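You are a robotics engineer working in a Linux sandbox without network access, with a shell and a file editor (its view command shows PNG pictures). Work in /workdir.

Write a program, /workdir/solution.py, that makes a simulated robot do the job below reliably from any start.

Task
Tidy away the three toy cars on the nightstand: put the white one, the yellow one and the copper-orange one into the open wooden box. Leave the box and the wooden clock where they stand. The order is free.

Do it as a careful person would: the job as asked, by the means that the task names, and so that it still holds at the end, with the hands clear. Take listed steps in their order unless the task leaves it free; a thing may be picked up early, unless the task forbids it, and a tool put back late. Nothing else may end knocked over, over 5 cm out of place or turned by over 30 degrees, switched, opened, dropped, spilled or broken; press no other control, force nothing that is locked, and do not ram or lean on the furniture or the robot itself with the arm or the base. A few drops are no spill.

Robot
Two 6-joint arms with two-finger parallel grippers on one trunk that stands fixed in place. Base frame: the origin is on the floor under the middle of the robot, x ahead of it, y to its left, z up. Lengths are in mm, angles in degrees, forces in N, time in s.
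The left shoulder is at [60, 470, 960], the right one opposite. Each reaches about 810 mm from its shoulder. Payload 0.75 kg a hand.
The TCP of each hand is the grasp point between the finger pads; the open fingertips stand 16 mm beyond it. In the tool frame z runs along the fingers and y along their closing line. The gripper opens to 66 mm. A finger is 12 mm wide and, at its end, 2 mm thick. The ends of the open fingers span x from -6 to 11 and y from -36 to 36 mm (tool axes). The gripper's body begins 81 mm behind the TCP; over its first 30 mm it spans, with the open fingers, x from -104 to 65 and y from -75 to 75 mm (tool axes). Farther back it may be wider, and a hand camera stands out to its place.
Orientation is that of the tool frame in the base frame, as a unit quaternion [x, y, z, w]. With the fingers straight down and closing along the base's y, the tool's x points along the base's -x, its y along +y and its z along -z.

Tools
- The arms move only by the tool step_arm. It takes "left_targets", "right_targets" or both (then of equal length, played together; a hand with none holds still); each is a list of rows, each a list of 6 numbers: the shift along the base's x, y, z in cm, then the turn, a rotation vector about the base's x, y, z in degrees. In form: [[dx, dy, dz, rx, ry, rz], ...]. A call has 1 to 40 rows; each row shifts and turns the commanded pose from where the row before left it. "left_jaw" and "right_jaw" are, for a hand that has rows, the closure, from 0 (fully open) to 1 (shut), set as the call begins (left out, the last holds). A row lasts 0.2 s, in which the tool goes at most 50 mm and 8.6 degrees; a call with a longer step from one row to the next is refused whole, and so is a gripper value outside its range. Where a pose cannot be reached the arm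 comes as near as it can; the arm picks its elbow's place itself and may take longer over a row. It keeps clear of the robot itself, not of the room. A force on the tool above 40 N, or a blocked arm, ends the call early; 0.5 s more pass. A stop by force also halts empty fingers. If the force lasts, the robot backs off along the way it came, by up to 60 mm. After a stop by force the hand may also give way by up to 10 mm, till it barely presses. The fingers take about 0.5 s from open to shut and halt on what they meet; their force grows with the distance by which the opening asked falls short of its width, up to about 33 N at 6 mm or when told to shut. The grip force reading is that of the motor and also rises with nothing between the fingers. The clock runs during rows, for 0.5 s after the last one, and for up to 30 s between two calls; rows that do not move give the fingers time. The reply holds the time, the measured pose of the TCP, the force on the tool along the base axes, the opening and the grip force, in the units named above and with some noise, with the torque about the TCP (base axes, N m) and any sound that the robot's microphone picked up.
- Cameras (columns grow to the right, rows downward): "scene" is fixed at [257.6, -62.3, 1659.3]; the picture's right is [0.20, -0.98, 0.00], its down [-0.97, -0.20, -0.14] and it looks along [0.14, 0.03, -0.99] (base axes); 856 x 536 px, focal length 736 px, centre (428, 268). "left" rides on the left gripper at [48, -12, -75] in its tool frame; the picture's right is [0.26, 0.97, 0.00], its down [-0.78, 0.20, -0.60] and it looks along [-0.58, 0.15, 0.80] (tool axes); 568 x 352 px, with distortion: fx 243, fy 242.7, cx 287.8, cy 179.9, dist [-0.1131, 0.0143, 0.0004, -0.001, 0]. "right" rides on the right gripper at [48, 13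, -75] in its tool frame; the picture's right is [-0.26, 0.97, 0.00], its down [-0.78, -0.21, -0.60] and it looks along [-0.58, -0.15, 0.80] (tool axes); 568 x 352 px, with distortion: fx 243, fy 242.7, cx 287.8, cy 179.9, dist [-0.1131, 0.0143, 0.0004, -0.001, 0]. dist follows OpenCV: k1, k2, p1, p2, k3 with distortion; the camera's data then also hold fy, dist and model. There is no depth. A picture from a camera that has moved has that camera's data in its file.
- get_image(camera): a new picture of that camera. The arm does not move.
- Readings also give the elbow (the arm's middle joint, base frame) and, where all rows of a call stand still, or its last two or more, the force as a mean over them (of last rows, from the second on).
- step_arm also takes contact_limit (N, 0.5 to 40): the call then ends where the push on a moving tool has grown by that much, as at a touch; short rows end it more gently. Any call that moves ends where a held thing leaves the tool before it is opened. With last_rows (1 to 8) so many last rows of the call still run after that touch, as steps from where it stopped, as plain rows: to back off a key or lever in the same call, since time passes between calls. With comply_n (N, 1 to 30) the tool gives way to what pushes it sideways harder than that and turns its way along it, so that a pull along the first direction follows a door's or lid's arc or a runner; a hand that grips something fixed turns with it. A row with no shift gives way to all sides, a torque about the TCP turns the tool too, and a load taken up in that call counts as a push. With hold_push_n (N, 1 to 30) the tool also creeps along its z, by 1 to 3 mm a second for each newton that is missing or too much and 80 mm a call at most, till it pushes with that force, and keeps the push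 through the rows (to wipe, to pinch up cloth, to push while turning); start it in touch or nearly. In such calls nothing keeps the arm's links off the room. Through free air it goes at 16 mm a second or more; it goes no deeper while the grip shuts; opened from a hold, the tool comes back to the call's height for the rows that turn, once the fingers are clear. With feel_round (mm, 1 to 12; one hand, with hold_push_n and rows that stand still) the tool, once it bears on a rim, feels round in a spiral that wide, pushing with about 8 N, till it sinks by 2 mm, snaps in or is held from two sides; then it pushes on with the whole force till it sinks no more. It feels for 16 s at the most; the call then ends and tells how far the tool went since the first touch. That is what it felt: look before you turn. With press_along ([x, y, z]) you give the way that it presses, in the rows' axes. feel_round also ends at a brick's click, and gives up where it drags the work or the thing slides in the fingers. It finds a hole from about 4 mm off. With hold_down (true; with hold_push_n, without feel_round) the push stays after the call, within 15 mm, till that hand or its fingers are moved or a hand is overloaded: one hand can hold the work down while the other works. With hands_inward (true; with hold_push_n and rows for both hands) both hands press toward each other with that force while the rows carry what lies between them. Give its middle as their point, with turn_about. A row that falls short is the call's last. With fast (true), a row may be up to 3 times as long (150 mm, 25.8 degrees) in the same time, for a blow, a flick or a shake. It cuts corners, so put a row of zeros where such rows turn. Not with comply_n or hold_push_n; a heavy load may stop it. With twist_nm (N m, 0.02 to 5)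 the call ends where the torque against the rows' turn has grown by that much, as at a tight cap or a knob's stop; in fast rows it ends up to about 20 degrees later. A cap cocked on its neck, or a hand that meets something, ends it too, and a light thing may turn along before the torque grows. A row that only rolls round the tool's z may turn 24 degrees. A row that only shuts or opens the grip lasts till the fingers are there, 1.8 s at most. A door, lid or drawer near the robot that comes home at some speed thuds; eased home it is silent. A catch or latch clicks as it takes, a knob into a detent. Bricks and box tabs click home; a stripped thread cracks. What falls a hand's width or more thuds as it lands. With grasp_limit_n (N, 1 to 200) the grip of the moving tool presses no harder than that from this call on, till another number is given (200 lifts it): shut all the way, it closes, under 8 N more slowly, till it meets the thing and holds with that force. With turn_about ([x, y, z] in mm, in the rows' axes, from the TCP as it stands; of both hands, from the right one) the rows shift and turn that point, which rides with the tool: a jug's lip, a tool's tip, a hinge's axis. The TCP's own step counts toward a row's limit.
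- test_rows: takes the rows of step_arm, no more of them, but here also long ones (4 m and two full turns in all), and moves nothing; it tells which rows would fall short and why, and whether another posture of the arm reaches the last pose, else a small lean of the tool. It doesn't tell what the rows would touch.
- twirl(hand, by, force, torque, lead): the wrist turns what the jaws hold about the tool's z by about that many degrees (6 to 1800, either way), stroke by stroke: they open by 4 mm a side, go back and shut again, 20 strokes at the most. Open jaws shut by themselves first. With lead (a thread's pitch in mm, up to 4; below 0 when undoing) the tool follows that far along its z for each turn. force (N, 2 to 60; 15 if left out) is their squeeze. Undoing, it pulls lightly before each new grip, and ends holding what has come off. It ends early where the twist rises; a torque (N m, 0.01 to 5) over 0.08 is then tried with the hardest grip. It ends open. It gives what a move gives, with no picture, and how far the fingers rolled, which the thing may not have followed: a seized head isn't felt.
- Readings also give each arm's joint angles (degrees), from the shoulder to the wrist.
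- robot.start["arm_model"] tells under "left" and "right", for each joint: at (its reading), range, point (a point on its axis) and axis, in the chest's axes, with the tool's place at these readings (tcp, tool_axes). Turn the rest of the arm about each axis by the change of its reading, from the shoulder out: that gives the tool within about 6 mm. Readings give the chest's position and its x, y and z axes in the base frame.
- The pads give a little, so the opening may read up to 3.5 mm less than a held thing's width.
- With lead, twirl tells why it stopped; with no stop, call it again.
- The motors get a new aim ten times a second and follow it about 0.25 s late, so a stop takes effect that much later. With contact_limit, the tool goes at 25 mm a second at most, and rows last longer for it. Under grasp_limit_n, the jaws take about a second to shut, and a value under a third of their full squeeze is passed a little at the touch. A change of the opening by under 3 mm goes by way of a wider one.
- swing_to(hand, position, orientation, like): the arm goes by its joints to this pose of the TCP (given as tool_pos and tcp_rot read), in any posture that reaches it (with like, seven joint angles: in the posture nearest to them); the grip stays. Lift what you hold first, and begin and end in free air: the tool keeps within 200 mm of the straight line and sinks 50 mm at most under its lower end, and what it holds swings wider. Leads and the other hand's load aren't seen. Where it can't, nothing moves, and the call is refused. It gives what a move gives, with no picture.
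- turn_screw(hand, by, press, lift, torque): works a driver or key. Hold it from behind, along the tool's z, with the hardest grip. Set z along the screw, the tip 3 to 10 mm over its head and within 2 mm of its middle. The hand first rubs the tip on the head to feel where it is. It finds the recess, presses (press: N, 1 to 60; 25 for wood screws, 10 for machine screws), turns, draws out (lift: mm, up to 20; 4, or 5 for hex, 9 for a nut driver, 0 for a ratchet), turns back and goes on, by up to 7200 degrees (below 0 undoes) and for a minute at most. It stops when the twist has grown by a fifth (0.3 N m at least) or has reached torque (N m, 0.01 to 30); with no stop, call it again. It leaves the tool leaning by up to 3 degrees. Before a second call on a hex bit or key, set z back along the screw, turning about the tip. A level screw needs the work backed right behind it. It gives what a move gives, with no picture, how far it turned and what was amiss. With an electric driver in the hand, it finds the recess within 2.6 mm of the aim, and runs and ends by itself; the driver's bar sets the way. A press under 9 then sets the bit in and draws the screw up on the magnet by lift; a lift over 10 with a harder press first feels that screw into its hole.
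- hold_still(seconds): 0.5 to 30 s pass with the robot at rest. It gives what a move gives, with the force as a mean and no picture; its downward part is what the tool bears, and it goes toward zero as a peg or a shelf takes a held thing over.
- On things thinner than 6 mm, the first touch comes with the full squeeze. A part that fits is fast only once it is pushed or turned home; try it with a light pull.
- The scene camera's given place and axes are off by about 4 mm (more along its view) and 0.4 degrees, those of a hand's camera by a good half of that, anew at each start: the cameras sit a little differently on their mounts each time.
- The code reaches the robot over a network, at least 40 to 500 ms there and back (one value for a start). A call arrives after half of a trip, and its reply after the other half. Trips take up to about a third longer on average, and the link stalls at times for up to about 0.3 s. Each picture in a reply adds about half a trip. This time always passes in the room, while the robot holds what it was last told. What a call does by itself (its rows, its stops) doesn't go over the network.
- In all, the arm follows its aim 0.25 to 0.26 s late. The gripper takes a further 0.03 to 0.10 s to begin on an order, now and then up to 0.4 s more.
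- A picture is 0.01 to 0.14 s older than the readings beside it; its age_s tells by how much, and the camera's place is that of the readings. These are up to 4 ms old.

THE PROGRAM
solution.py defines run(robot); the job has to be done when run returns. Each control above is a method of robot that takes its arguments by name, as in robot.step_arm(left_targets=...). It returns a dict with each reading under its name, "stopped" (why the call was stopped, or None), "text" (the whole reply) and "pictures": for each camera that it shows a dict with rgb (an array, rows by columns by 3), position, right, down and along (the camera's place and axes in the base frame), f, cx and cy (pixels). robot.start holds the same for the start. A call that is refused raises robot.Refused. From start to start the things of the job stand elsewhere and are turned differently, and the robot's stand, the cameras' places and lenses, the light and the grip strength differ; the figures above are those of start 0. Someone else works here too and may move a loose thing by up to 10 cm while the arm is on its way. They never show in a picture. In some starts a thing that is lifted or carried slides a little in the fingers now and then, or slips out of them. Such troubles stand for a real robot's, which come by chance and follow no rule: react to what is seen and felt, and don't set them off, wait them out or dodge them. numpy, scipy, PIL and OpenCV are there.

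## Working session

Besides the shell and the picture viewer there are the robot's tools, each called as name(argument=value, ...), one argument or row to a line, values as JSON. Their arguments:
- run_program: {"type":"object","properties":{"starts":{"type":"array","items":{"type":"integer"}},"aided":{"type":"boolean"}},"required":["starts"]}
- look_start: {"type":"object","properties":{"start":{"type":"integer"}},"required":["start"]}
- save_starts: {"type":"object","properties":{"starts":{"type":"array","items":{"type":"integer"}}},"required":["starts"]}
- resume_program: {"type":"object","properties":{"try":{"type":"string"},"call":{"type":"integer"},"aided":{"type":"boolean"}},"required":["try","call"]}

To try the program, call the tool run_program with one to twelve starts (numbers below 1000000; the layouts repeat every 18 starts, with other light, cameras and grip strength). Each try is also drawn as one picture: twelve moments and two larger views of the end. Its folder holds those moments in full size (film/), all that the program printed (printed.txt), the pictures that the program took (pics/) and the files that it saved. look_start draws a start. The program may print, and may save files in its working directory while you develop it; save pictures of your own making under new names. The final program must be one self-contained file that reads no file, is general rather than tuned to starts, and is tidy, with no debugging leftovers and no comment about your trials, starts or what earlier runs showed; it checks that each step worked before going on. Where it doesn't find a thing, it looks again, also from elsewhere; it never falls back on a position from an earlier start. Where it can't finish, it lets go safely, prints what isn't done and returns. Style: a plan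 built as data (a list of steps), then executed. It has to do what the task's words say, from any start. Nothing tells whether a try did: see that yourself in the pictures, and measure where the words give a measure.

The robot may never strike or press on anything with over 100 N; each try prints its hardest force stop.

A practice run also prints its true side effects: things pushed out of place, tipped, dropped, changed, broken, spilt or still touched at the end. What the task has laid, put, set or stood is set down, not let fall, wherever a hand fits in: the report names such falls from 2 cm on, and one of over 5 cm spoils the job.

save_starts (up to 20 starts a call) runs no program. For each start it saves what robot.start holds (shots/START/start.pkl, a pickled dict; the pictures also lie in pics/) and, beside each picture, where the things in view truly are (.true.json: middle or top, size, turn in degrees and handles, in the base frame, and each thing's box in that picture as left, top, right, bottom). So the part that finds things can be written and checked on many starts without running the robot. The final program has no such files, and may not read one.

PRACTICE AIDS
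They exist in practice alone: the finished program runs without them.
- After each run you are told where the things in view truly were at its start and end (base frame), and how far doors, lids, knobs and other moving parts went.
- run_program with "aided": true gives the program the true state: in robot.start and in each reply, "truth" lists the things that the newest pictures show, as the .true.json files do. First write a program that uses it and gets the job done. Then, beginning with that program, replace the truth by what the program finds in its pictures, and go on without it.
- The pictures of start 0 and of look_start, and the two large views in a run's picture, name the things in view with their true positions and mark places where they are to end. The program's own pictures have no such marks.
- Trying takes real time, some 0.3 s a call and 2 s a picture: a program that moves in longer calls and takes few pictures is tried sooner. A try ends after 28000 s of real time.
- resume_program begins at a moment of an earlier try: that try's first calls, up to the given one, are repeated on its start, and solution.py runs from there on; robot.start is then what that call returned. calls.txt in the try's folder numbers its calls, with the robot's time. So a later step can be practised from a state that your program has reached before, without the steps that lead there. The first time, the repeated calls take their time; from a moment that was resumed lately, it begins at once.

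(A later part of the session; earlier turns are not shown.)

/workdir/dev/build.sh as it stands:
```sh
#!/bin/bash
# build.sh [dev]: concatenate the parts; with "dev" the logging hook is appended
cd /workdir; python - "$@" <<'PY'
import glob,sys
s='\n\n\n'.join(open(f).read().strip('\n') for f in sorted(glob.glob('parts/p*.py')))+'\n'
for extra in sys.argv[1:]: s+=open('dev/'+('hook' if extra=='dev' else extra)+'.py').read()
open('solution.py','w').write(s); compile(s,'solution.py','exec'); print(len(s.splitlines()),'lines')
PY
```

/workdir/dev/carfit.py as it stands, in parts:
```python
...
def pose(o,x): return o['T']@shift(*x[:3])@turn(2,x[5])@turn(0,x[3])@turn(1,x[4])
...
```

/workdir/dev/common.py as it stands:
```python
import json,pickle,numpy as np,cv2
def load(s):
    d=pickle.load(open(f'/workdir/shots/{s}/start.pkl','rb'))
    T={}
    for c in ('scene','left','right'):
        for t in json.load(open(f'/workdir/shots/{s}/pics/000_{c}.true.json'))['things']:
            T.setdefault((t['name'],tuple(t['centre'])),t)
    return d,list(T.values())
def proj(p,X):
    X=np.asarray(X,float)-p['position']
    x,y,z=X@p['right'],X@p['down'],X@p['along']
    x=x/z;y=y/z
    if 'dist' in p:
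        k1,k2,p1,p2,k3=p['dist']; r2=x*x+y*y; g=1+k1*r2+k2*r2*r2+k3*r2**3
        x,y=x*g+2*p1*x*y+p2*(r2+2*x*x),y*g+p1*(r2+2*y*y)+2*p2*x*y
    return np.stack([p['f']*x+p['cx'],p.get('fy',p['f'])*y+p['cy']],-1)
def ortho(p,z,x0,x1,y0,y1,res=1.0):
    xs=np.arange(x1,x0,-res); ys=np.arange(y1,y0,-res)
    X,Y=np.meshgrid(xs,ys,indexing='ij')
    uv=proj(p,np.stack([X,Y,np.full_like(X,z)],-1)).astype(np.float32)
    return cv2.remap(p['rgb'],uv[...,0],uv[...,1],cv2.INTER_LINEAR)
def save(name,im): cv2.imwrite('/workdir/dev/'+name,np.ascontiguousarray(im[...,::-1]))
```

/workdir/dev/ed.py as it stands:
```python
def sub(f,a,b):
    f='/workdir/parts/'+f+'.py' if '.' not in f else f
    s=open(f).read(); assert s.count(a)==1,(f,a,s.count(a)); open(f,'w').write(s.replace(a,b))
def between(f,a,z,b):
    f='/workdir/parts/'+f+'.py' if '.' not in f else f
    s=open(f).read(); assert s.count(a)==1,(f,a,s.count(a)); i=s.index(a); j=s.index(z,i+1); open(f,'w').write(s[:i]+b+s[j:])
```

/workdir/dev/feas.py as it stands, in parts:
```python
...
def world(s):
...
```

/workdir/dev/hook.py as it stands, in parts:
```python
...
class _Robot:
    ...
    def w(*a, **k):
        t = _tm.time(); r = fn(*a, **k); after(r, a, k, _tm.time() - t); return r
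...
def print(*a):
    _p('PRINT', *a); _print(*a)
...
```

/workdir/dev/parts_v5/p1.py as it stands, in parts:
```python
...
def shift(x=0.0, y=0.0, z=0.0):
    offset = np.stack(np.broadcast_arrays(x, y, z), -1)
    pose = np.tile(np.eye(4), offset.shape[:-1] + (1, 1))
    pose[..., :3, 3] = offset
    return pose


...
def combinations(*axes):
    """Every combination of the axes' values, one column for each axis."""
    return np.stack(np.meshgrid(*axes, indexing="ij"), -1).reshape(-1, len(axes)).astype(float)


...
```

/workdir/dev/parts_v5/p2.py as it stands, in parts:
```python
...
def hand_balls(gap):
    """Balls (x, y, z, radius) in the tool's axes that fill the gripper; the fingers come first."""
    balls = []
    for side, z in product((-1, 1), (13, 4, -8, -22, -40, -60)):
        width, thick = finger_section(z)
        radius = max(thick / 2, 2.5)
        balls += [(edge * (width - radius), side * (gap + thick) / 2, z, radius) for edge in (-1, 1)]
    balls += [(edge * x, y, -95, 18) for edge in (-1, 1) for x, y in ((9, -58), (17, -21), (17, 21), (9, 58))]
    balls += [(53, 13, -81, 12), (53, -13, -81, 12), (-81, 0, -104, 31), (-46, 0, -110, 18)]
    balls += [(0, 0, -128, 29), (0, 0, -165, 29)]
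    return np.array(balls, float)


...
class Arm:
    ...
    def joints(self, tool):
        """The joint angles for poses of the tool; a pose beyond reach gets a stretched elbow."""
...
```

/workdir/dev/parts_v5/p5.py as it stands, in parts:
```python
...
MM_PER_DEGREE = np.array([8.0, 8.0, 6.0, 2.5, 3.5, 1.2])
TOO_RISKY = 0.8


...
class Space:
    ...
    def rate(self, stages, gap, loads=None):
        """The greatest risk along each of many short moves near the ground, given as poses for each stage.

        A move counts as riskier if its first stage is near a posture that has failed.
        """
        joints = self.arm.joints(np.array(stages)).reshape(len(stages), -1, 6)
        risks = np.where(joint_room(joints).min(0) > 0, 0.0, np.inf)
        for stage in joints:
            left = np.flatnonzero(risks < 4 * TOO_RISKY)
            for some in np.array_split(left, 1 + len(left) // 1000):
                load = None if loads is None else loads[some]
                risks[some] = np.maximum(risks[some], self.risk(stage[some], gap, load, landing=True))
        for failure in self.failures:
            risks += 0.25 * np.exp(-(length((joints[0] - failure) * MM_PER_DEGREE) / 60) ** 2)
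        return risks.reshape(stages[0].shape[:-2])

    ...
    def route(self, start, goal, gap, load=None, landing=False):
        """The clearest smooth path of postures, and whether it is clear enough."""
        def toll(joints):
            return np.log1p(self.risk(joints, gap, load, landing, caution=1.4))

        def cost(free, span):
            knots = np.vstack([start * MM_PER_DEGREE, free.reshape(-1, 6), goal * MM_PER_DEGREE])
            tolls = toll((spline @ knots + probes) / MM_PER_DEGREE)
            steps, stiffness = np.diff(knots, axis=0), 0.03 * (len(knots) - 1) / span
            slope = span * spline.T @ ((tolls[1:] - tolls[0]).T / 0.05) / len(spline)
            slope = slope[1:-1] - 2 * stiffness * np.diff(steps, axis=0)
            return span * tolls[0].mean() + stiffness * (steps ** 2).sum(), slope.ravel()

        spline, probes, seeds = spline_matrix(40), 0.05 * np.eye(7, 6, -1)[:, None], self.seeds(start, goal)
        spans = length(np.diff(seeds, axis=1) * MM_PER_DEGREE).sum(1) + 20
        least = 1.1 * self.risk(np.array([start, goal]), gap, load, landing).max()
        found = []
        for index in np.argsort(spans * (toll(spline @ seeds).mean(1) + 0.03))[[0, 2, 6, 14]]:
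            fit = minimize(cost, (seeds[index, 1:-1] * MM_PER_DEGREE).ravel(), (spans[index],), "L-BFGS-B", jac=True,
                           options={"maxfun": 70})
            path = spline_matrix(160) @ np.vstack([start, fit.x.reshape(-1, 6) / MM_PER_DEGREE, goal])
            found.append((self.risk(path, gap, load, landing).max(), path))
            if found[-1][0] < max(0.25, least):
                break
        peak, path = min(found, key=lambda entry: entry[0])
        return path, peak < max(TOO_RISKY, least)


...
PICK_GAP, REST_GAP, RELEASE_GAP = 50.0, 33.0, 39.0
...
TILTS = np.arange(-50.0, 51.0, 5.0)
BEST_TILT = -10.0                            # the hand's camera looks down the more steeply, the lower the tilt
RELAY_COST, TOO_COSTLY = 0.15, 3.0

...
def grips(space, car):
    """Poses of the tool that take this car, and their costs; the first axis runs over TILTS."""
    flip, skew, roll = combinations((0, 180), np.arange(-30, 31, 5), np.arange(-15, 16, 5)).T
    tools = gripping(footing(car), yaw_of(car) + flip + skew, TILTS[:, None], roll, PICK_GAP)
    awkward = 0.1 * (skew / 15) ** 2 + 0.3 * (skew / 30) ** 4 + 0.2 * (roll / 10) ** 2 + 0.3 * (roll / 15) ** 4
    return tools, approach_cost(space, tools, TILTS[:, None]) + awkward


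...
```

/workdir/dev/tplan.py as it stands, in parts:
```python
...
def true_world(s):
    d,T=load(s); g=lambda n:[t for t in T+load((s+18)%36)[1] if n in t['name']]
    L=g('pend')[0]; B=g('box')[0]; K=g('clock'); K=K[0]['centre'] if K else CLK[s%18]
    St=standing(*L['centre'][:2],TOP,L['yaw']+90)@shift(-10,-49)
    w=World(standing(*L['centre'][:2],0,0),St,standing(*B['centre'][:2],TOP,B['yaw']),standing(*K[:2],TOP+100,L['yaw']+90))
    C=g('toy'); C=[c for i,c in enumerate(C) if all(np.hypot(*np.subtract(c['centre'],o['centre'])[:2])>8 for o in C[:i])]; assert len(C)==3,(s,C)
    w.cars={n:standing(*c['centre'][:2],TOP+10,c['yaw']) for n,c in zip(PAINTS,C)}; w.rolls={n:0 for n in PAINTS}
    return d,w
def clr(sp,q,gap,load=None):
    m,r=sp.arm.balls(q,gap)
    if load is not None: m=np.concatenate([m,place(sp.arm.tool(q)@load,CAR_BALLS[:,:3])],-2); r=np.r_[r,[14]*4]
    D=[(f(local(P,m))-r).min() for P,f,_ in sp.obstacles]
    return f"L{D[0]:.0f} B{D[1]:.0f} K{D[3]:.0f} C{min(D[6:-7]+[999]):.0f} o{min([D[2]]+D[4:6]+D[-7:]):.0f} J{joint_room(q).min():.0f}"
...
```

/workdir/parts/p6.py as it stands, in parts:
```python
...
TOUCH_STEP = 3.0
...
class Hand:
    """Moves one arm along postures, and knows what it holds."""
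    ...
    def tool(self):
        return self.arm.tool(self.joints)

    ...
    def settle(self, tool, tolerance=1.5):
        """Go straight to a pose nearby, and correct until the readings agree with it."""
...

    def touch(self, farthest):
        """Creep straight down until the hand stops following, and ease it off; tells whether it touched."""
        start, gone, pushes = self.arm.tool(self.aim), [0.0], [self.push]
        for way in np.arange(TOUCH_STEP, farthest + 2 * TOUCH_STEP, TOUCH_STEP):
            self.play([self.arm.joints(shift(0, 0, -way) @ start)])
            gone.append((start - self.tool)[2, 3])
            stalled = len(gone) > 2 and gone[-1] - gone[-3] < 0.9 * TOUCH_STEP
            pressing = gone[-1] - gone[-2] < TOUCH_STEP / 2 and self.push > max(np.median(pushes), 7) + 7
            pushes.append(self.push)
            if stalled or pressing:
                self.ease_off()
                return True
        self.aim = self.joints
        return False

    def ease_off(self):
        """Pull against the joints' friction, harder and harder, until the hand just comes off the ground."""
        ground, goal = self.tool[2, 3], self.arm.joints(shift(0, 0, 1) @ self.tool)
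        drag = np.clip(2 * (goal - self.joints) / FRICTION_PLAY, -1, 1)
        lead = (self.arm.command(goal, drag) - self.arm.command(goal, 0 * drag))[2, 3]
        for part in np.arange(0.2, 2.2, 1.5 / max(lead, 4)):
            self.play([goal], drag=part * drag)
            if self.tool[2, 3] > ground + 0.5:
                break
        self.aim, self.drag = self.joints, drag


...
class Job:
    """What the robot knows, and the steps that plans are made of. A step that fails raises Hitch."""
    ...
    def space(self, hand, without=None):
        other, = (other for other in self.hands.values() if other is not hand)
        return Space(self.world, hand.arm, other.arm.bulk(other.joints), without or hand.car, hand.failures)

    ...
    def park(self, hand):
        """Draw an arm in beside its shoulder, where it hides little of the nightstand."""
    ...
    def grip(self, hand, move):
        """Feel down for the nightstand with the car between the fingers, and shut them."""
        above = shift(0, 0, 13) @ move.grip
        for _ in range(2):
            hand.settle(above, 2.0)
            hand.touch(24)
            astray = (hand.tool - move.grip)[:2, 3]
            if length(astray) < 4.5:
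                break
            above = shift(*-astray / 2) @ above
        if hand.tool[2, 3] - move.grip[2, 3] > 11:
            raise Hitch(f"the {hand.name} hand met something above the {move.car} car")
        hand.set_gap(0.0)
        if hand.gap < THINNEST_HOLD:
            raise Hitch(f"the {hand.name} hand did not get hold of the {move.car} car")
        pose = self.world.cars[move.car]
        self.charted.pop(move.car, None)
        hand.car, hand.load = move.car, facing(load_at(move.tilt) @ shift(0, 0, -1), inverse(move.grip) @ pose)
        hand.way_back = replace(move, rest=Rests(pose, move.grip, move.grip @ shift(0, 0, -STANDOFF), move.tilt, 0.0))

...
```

View /workdir/runs/014_start45/film.png

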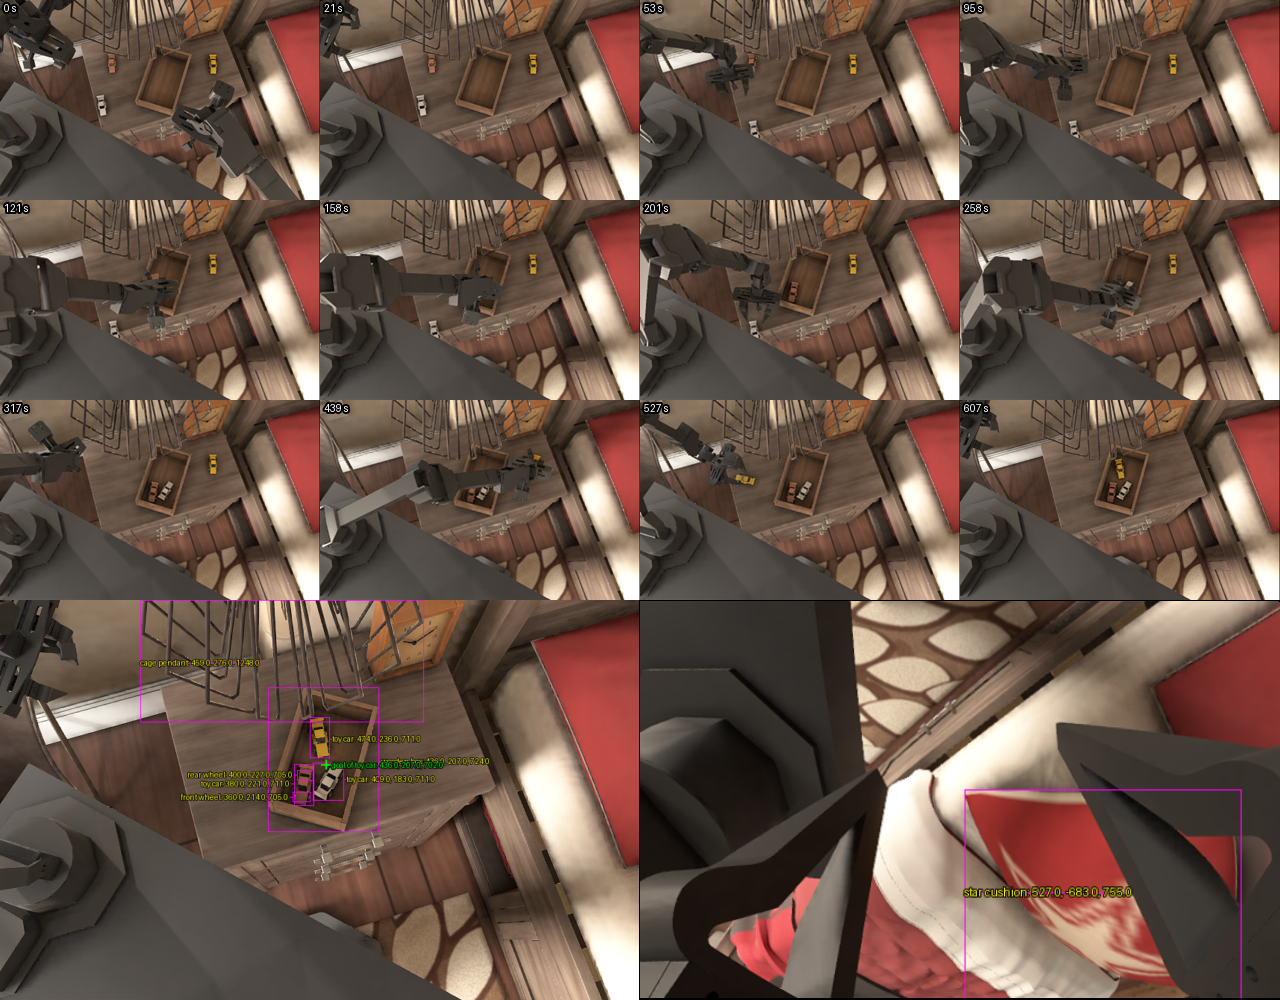

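```bash
cd /workdir/dev; pkill -f tplan.py; export OMP_NUM_THREADS=1 OPENBLAS_NUM_THREADS=1; python - <<'EOF'
from ed import *
sub('p2','''    balls += [(53, 13, -81, 12),''','''    balls += [(x, y, -87, 6) for x, y in product((-19, 19), (-69, 69))]
    balls += [(53, 13, -81, 12),''')
EOF
cd ..; dev/build.sh dev; cd dev; head -12 lib.py; cat > tgrip2.py <<'EOF'
from tplan import *
s=int(sys.argv[1]); d,w=true_world(s); job=Job(type('R',(),{'start':d})); job.world=w
Hand.follow=lambda h,p,pace=0:(setattr(h,'aim',p[-1]),setattr(h,'joints',p[-1]))
for h in job.hands.values(): job.park(h)
flip, skew, roll = combinations((0, 180), np.arange(-30, 31, 5), np.arange(-15, 16, 5)).T
for car in w.cars:
  for h in job.hands.values():
    sp=job.space(h,car); T,C=grips(sp,w.cars[car])
    if .6<C.min()<9:
      print(car,h.name,w.cars[car][:2,3])
      for k in np.argsort(C.ravel())[:10]:
        i,j=np.unravel_index(k,C.shape); print(f'  {C[i,j]:.2f} tilt {TILTS[i]} flip {flip[j]} skew {skew[j]} roll {roll[j]}',clr(sp,h.arm.joints(T[i,j]@shift(0,0,-np.arange(0,61,10.))),PICK_GAP))
EOF
python tgrip2.py 9 & python tgrip2.py 6; wait
```

```text
1757 lines
import glob,sys,time
for _f in sorted(glob.glob('/workdir/parts/p*.py')): exec(compile(open(_f).read(),_f,'exec'))
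from common import load,save,pickle
def draw(im,view,pose,strokes,col,k=1):
    U=(view.pixels(place(pose,strokes.reshape(-1,3))).reshape(-1,2,2)+.5)*k-.5
    for a,b in (U*16).astype(int): cv2.line(im,tuple(a.tolist()),tuple(b.tolist()),col,1,cv2.LINE_AA,4)
copper left [588.  70.]
  1.86 tilt -35.0 flip 0.0 skew -30.0 roll 5.0 L17 B1 K88 C260 o158 J0
  1.90 tilt 35.0 flip 180.0 skew -30.0 roll -5.0 L17 B1 K80 C260 o158 J0
  1.95 tilt -35.0 flip 0.0 skew -20.0 roll 10.0 L20 B-1 K97 C261 o155 J0
  2.00 tilt 35.0 flip 180.0 skew -20.0 roll -10.0 L20 B-1 K74 C261 o155 J0
  2.06 tilt -30.0 flip 0.0 skew -25.0 roll 10.0 L2 B2 K85 C260 o161 J0
  2.10 tilt 30.0 flip 180.0 skew -25.0 roll -10.0 L2 B2 K64 C260 o161 J0
  2.19 tilt -40.0 flip 0.0 skew -20.0 roll 10.0 L26 B-1 K98 C258 o154 J0
  2.24 tilt 40.0 flip 180.0 skew -20.0 roll -10.0 L26 B-1 K84 C258 o154 J0
  2.28 tilt -30.0 flip 0.0 skew -15.0 roll 15.0 L9 B-1 K87 C261 o161 J1
  2.32 tilt 30.0 flip 180.0 skew -15.0 roll -15.0 L9 B-1 K59 C261 o161 J1
copper right [ 574. -287.]
  0.75 tilt 15.0 flip 180.0 skew 15.0 roll 10.0 L15 B34 K14 C242 o86 J14
  0.76 tilt 15.0 flip 180.0 skew 20.0 roll 10.0 L19 B35 K16 C244 o88 J15
  0.79 tilt -10.0 flip 0.0 skew 15.0 roll -10.0 L23 B15 K10 C210 o82 J15
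  0.81 tilt 10.0 flip 180.0 skew 15.0 roll 10.0 L23 B43 K10 C250 o82 J15
  0.82 tilt -10.0 flip 0.0 skew 10.0 roll -10.0 L19 B14 K9 C211 o81 J14
  0.83 tilt 10.0 flip 180.0 skew 10.0 roll 10.0 L19 B42 K9 C249 o81 J14
  0.83 tilt 15.0 flip 180.0 skew 10.0 roll 10.0 L11 B33 K12 C242 o84 J13
  0.83 tilt -10.0 flip 0.0 skew 20.0 roll -10.0 L28 B17 K12 C210 o84 J15
  0.85 tilt 10.0 flip 180.0 skew 20.0 roll 10.0 L28 B44 K12 C252 o84 J15
  0.87 tilt 15.0 flip 180.0 skew 25.0 roll 10.0 L24 B37 K19 C246 o91 J15
```

```bash
cd /workdir/dev; export OMP_NUM_THREADS=1 OPENBLAS_NUM_THREADS=1; python - <<'EOF'
from ed import *
sub('p5','0.3 * (skew / 30) ** 4','0.6 * (skew / 30) ** 4')
sub('p6','''    def touch(self, farthest):
        """Creep straight down until the hand stops following, and ease it off; tells whether it touched."""
''','''    def touch(self, farthest, nearest=0.0):
        """Creep straight down until the hand stops following, and ease it off; tells whether it touched.

        Before it has gone as far as nearest, a light brush does not stop it.
        """
''')
sub('p6','''stalled = len(gone) > 2 and gone[-1] - gone[-3] < 0.9 * TOUCH_STEP''','''stalled = len(gone) > 2 and gone[-1] - gone[-3] < 0.9 * TOUCH_STEP and gone[-1] > nearest - TOUCH_STEP''')
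sub('p6','''        self.aim, self.drag = self.joints, drag
''','''        self.aim, self.drag = self.joints, min(part, 1) * drag
''')
between('p6','        above = shift(0, 0, 13) @ move.grip','        if hand.tool[2, 3] - move.grip[2, 3] > 11:','''        pose, above = self.world.cars[move.car], shift(0, 0, 13) @ move.grip
        for _ in range(2):
            hand.settle(above, 2.0)
            hand.touch(24, nearest=11)
            off_middle = (hand.tool - move.grip)[:3, 3] @ pose[:3, 0]
            if abs(off_middle) < 4.5:
                break
            above = shift(*-pose[:3, 0] * off_middle / 2) @ above
''')
sub('p6','''        pose = self.world.cars[move.car]
        self.charted.pop''','''        self.charted.pop''')
EOF
cd ..; dev/build.sh dev; cd dev; NP=2 timeout 570 python tplan.py -r > out/plain_v6.txt; cut -c1-210 out/plain_v6.txt
```

```text
1759 lines
=== 0 seed 0 box [ 441. -136.] 80 
  w[396  11] r BOX 0.40 s0 r0 5->10 at [ 9 13] |grip L47 B16 K282 C68 o127 J3 |rest L42 B16 K162 C96 o155 J21
  c[ 486 -292] r BOX 0.35 s-5 r0 -30->-24 at [  1 -52] |grip L155 B63 K26 C116 o150 J15 |rest L33 B11 K147 C13 o155 J18
  y[485  61] l rel 0.39 s5 r0 -10->-10 at [365  39] |grip L109 B71 K325 C112 o171 J3 |rest L133 B53 K329 C101 o123 J12
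  y[365  39] r BOX 0.23 s0 r0 -10->-14 at [-3 62] |grip L89 B31 K324 C88 o62 J5 |rest L43 B11 K144 C5 o127 J22
=== 1 seed 0 box [ 370. -206.] 20 
  c[ 337 -470] r BOX 0.21 s0 r0 -10->-12 at [-5 48] |grip L179 B94 K173 C401 o72 J6 |rest L53 B14 K235 C109 o29 J9
  w[353 -10] r BOX 0.17 s0 r0 5->8 at [-7 -6] |grip L60 B28 K315 C54 o84 J9 |rest L40 B19 K179 C12 o97 J13
  y[444   5] l rel 0.29 s0 r0 -20->-20 at [340 -36] |grip L158 B70 K329 C134 o146 J8 |rest L161 B21 K347 C73 o67 J13
  y[340 -36] r BOX 0.14 s0 r0 -10->-11 at [ -2 -59] |grip L68 B32 K332 C94 o69 J8 |rest L43 B12 K164 C8 o66 J12
=== 2 seed 0 box [ 403. -182.] -73 
  c[ 356 -424] r BOX 0.18 s0 r0 -10->-12 at [ 6 -3] |grip L169 B98 K48 C344 o79 J18 |rest L35 B16 K66 C131 o136 J19
  y[411   5] r BOX 0.18 s0 r0 25->26 at [ 9 55] |grip L51 B32 K255 C29 o102 J11 |rest L32 B13 K98 C8 o143 J6
  w[353  71] r BOX 0.18 s5 r0 20->13 at [  2 -56] |grip L106 B113 K340 C163 o51 J2 |rest L42 B14 K119 C8 o96 J27
=== 3 seed 0 box [ 388. -157.] -102 
  y[430  48] l rel 0.50 s0 r-5 -10->-10 at [315 -11] |grip L90 B90 K303 C11 o95 J4 |rest L122 B21 K317 C38 o51 J13
  y[315 -11] r BOX 0.25 s0 r0 -10->-11 at [13 55] |grip L62 B33 K317 C30 o51 J5 |rest L21 B11 K85 C84 o152 J17
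  w[420  -7] r BOX 0.19 s0 r0 -20->-18 at [ -5 -47] |grip L47 B23 K269 C96 o65 J5 |rest L58 B17 K160 C54 o77 J10
  c[ 472 -368] r BOX 0.36 s10 r-5 -20->-21 at [-4  1] |grip L77 B18 K19 C57 o139 J15 |rest L34 B14 K117 C10 o127 J17
=== 4 seed 0 box [ 497. -205.] 81 
  c[ 361 -384] r BOX 0.14 s0 r0 -20->-20 at [  5 -45] |grip L179 B103 K138 C304 o100 J16 |rest L38 B17 K35 C211 o50 J15
  w[314 -33] r BOX 0.25 s-0 r0 10->13 at [-4  2] |grip L79 B64 K321 C130 o36 J15 |rest L21 B13 K70 C6 o92 J20
  y[492  70] l rel 0.29 s0 r0 -20->-20 at [390 -36] |grip L95 B119 K345 C179 o136 J7 |rest L110 B54 K322 C133 o81 J8
  y[390 -36] r BOX 0.13 s0 r0 -20->-18 at [ 1 57] |grip L62 B58 K324 C158 o66 J5 |rest L28 B13 K101 C9 o132 J22
=== 5 seed 0 box [ 414. -141.] 95 
  c[ 437 -394] r BOX 0.39 s0 r0 10->13 at [ 6 51] |grip L98 B106 K66 C333 o112 J6 |rest L38 B12 K179 C127 o99 J17
  w[300  39] r BOX 0.46 s0 r0 10->17 at [13  2] |grip L89 B49 K339 C98 o25 J11 |rest L17 B10 K130 C6 o140 J17
  y[466  46] l rel 0.34 s-0 r0 -20->-20 at [365  39] |grip L140 B87 K297 C116 o139 J4 |rest L110 B58 K288 C98 o140 J6
  y[365  39] r BOX 0.18 s0 r0 30->35 at [-13 -54] |grip L116 B29 K314 C76 o45 J10 |rest L34 B13 K130 C10 o121 J19
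=== 6 seed 0 box [ 418. -136.] 104 
  w[393   9] r BOX 0.33 s0 r0 5->2 at [8 8] |grip L49 B21 K273 C83 o125 J3 |rest L47 B17 K192 C153 o130 J22
  y[516  77] l rel 0.32 s0 r0 -20->-20 at [365  39] |grip L137 B68 K294 C133 o160 J8 |rest L141 B63 K313 C108 o136 J10
  y[365  39] r BOX 0.16 s0 r0 -15->-14 at [-1 58] |grip L98 B38 K316 C84 o51 J8 |rest L45 B12 K211 C7 o106 J18
  c[ 574 -287] r BOX 0.86 s15 r10 15->18 at [ -8 -49] |grip L15 B34 K14 C112 o86 J14 |rest L32 B15 K127 C9 o169 J18
=== 7 seed 0 box [ 514. -128.] -16 
  w[354 -84] r BOX 0.66 s0 r0 -25->-24 at [-22 -46] |grip L65 B58 K273 C131 o67 J7 |rest L22 B5 K48 C40 o87 J14
  y[518  57] l rel 0.86 s-0 r0 -20->-20 at [415  39] |grip L146 B35 K305 C164 o83 J6 |rest L106 B48 K287 C125 o86 J8
  y[415  39] r BOX 0.70 s0 r0 -30->-35 at [19 -3] |grip L78 B48 K291 C125 o47 J6 |rest L16 B6 K123 C4 o92 J11 |down L16 B6 K123 C4 o92 J13 0.49
  c[ 521 -307] r BOX 0.59 s15 r5 40->38 at [-2 54] |grip L127 B34 K36 C79 o110 J3 |rest L25 B5 K89 C6 o70 J10
=== 8 seed 0 box [ 432. -162.] 116 
  c[ 478 -415] r BOX 0.33 s0 r0 10->9 at [-13  60] |grip L121 B101 K56 C367 o79 J13 |rest L19 B10 K134 C190 o134 J25
  w[319  64] l rel 0.44 s0 r0 -10->-10 at [390 -11] |grip L95 B93 K304 C107 o78 J14 |rest L91 B47 K265 C111 o76 J6
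  w[390 -11] r BOX 0.25 s0 r0 -20->-24 at [6 9] |grip L71 B52 K280 C113 o42 J6 |rest L26 B12 K101 C7 o154 J23
  y[561  46] l rel 0.68 s-15 r5 -35->-30 at [415  39] |grip L111 B35 K246 C131 o90 J1 |rest L124 B53 K277 C94 o75 J7
  y[415  39] r BOX 0.21 s0 r0 35->37 at [-19 -54] |grip L94 B52 K280 C91 o72 J7 |rest L34 B13 K106 C10 o130 J11
=== 9 seed 0 box [439. 202.] 101 
  w[254 357] l BOX 0.59 s0 r0 -25->-20 at [20 38] |grip L44 B71 K307 C39 o32 J13 |rest L30 B14 K193 C142 o74 J25
  y[412 409] l BOX 0.79 s-5 r0 -25->-33 at [-28  29] |grip L28 B54 K245 C102 o61 J4 |rest L36 B7 K181 C1 o67 J4
  c[588  70] l BOX 2.45 s-20 r-10 35->36 at [ 11 -39] |grip L20 B-1 K74 C64 o155 J0 |rest L16 B9 K128 C2 o130 J21
=== 10 seed 0 box [ 344. -190.] 0 
  w[329  24] r BOX 0.24 s0 r0 0->0 at [-7 57] |grip L52 B45 K322 C58 o62 J4 |rest L46 B12 K171 C142 o81 J20
  y[457  41] l rel 0.25 s-0 r0 -20->-20 at [315  14] |grip L128 B77 K323 C137 o130 J4 |rest L124 B56 K319 C103 o86 J13
  y[315  14] r BOX 0.09 s0 r0 0->-1 at [-1  5] |grip L57 B40 K315 C90 o60 J8 |rest L56 B24 K168 C11 o42 J17
  c[ 479 -284] r BOX 0.35 s-5 r0 10->11 at [  9 -52] |grip L60 B10 K18 C85 o98 J13 |rest L61 B19 K112 C13 o86 J22
=== 11 seed 0 box [ 402. -223.] 81 
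  w[304   5] r BOX 0.17 s0 r0 -5->-6 at [ -8 -55] |grip L70 B90 K329 C86 o38 J7 |rest L41 B16 K40 C62 o148 J15
  y[464  31] l rel 0.30 s5 r-5 -20->-20 at [314 -16] |grip L134 B166 K316 C213 o104 J3 |rest L142 B85 K324 C206 o53 J16
  y[314 -16] r BOX 0.07 s0 r0 -10->-10 at [ 5 -5] |grip L62 B81 K311 C197 o50 J6 |rest L50 B20 K74 C8 o137 J14
  c[ 472 -346] r BOX 0.67 s20 r-5 -30->-26 at [13 51] |grip L147 B14 K39 C39 o124 J2 |rest L87 B12 K113 C13 o88 J11
=== 12 seed 0 box [455. -85.] 76 
  c[ 464 -313] r BOX 0.66 s-0 r0 15->19 at [-23  51] |grip L53 B71 K49 C260 o123 J14 |rest L32 B9 K190 C83 o128 J10
  w[390  80] l rel 0.75 s0 r0 0->0 at [315  39] |grip L105 B23 K308 C58 o133 J14 |rest L132 B21 K302 C87 o59 J16
  w[315  39] r BOX 0.56 s0 r0 15->23 at [21 13] |grip L125 B43 K329 C94 o24 J3 |rest L18 B6 K181 C7 o139 J16
  y[492  51] l rel 0.72 s-5 r-5 10->10 at [315  39] |grip L72 B18 K256 C48 o85 J2 |rest L153 B21 K312 C86 o48 J20
  y[315  39] r rel 0.41 s0 r0 0->0 at [ 415 -411] |grip L69 B24 K292 C76 o60 J2 |rest L154 B183 K106 C230 o117 J14
  y[ 415 -411] r BOX 0.24 s-0 r0 30->35 at [-17 -33] |grip L119 B159 K132 C196 o101 J13 |rest L35 B12 K148 C4 o132 J8
=== 13 seed 0 box [460. -86.] -94 
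  c[ 479 -428] r BOX 0.73 s0 r0 15->21 at [ -9 -49] |grip L175 B202 K61 C373 o51 J19 |rest L12 B4 K163 C46 o142 J16
  w[327  43] r rel 0.75 s-0 r0 -5->-10 at [ 365 -361] |grip L46 B18 K280 C34 o67 J2 |rest L146 B166 K138 C218 o108 J14
  w[ 365 -361] r BOX 0.55 s0 r0 35->37 at [22 11] |grip L169 B188 K104 C229 o77 J15 |rest L43 B12 K163 C12 o117 J9
  y[432  40] l rel 0.68 s-5 r0 -25->-20 at [315  39] |grip L159 B28 K322 C53 o129 J5 |rest L190 B30 K376 C95 o42 J7
  y[315  39] r rel 0.48 s-0 r0 0->0 at [ 415 -411] |grip L69 B27 K313 C85 o48 J2 |rest L154 B186 K106 C217 o117 J14
  y[ 415 -411] r BOX 0.30 s-0 r0 30->36 at [-20  53] |grip L119 B155 K130 C196 o101 J13 |rest L27 B10 K150 C4 o109 J11
=== 14 seed 0 box [ 333. -225.] -171 
  c[ 482 -426] r BOX 0.26 s10 r0 -10->-13 at [  0 -57] |grip L159 B53 K53 C213 o64 J8 |rest L41 B17 K192 C83 o90 J28
  w[486  -4] l rel 0.30 s5 r0 -30->-30 at [315  14] |grip L145 B117 K335 C99 o102 J2 |rest L139 B86 K374 C140 o98 J11
  w[315  14] r BOX 0.09 s0 r0 0->2 at [-4 47] |grip L57 B63 K370 C122 o60 J8 |rest L80 B20 K185 C55 o47 J19
  y[ 514 -141] r BOX 0.42 s0 r0 -40->-27 at [ 9 -2] |grip L26 B13 K190 C61 o123 J4 |rest L26 B11 K174 C9 o108 J21
=== 15 seed 0 box [425. -86.] 112 
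  w[378  67] r BOX 0.57 s0 r0 -25->-26 at [-7  7] |grip L87 B20 K304 C104 o30 J5 |rest L37 B12 K188 C117 o122 J10
  c[ 522 -266] r BOX 0.29 s0 r0 -20->-18 at [-11  54] |grip L47 B54 K31 C96 o105 J6 |rest L23 B10 K205 C4 o103 J14
  y[541  58] l rel 0.91 s-15 r-5 20->20 at [365  39] |grip L126 B8 K262 C114 o49 J4 |rest L147 B29 K309 C81 o83 J16
  y[365  39] r BOX 0.23 s0 r0 30->33 at [-13 -52] |grip L128 B27 K322 C76 o43 J4 |rest L30 B12 K166 C7 o126 J13
=== 16 seed 0 box [ 424. -164.] 5 
  w[361  68] r BOX 0.27 s0 r0 15->12 at [ -6 -53] |grip L51 B48 K323 C66 o76 J3 |rest L30 B14 K82 C71 o149 J22
  c[ 455 -346] r BOX 0.38 s0 r0 -5->-19 at [-2 -3] |grip L80 B17 K31 C65 o146 J18 |rest L28 B12 K147 C8 o88 J17
  y[498  45] l rel 0.31 s-5 r0 -20->-20 at [365  39] |grip L77 B30 K283 C135 o130 J3 |rest L127 B55 K321 C161 o136 J10
  y[365  39] r BOX 0.13 s0 r0 -20->-24 at [ 9 48] |grip L64 B22 K305 C122 o41 J10 |rest L29 B14 K165 C8 o91 J10
=== 17 seed 0 box [ 374. -148.] -76 
  w[339  64] r BOX 0.32 s0 r0 15->13 at [ 3 -9] |grip L94 B69 K343 C45 o50 J4 |rest L39 B14 K149 C92 o103 J17
  c[ 445 -299] r BOX 0.21 s0 r0 -15->-14 at [-14 -61] |grip L101 B50 K34 C88 o141 J3 |rest L43 B11 K135 C9 o80 J27
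  y[430  44] l rel 0.29 s0 r0 -10->-10 at [340  39] |grip L96 B65 K314 C141 o142 J6 |rest L122 B63 K321 C121 o98 J14
  y[340  39] r BOX 0.14 s0 r0 20->23 at [ 9 53] |grip L82 B38 K312 C91 o45 J12 |rest L33 B14 K140 C10 o130 J11
```

```bash
cd /workdir/dev; export OMP_NUM_THREADS=1 OPENBLAS_NUM_THREADS=1; python - <<'EOF'
from ed import *
sub('p5','TOO_RISKY = 0.8\n','RISKY_ROUTE, RISKY_LANDING = 0.8, 2.4        # the greatest risks that are taken\n')
sub('p5','left = np.flatnonzero(risks < 4 * TOO_RISKY)','left = np.flatnonzero(np.isfinite(risks))')
sub('p5','''landing=True))
        for failure in''','''landing=True))
            risks[risks > RISKY_LANDING] = np.inf
        for failure in''')
sub('p5','peak < max(TOO_RISKY, least)','peak < max(RISKY_ROUTE, least)')
sub('p5','RELAY_COST, TOO_COSTLY = 0.15, 3.0','RELAY_COST, TOO_COSTLY = 0.15, 5.0')
EOF
cd ..; dev/build.sh dev; cd dev; NP=2 python tplan.py -m 1,2,3,4,5,6 > out/moved_v6.txt 2>&1; grep -c "===" out/moved_v6.txt; grep -B4 STUCK out/moved_v6.txt | cut -c1-170
```

```text
1760 lines
Still running in the background as job /tmp/bash_jobs.1000/3973af4ff1e2 (pid 5252).
```

```bash
cd /workdir; ls; cat /tmp/bash_jobs.1000/3973af4ff1e2/rc 2>/dev/null; grep -c "===" dev/out/moved_v6.txt; grep -B4 STUCK dev/out/moved_v6.txt | head -80
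```

```text
dev
parts
pics
runs
shots
solution.py
start0
106
  w[315 -11] r BOX 0.05 s0 r0 -10->-8 at [-2 52] |grip L62 B63 K369 C119 o51 J5 |rest L88 B19 K195 C12 o41 J15
=== 15 seed 3 box [425. -86.] 112 moved yellow to [589.  13.]
  w[378  67] r BOX 0.51 s0 r0 -25->-25 at [-11   0] |grip L87 B20 K304 C154 o30 J5 |rest L30 B10 K181 C129 o128 J11
  c[ 522 -266] r BOX 0.25 s0 r0 -20->-25 at [-8 52] |grip L47 B54 K31 C93 o105 J6 |rest L38 B12 K214 C6 o101 J10
  STUCK {'yellow': [589.0, 13.0]}
--
=== 8 seed 6 box [ 432. -162.] 116 moved yellow to [580. -13.]
  c[ 478 -415] r BOX 0.33 s0 r0 10->9 at [-13  60] |grip L121 B101 K56 C315 o79 J13 |rest L19 B10 K134 C172 o134 J25
  w[319  64] l rel 0.38 s0 r0 -10->-10 at [390 -11] |grip L95 B93 K304 C128 o78 J14 |rest L91 B47 K265 C111 o76 J6
  w[390 -11] r BOX 0.23 s0 r0 -20->-23 at [10 15] |grip L71 B52 K280 C113 o42 J6 |rest L22 B12 K101 C5 o157 J23
  STUCK {'yellow': [580.0, -13.0]}
=== 9 seed 6 box [439. 202.] 101 moved copper to [609.  24.]
  w[254 357] l BOX 0.43 s0 r0 -25->-22 at [25 41] |grip L44 B71 K307 C39 o32 J13 |rest L33 B10 K200 C138 o70 J26
  y[412 409] l BOX 0.62 s-5 r0 -25->-30 at [-25  28] |grip L28 B54 K245 C95 o61 J4 |rest L35 B6 K180 C3 o69 J4
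  STUCK {'copper': [609.0, 24.0]}
```

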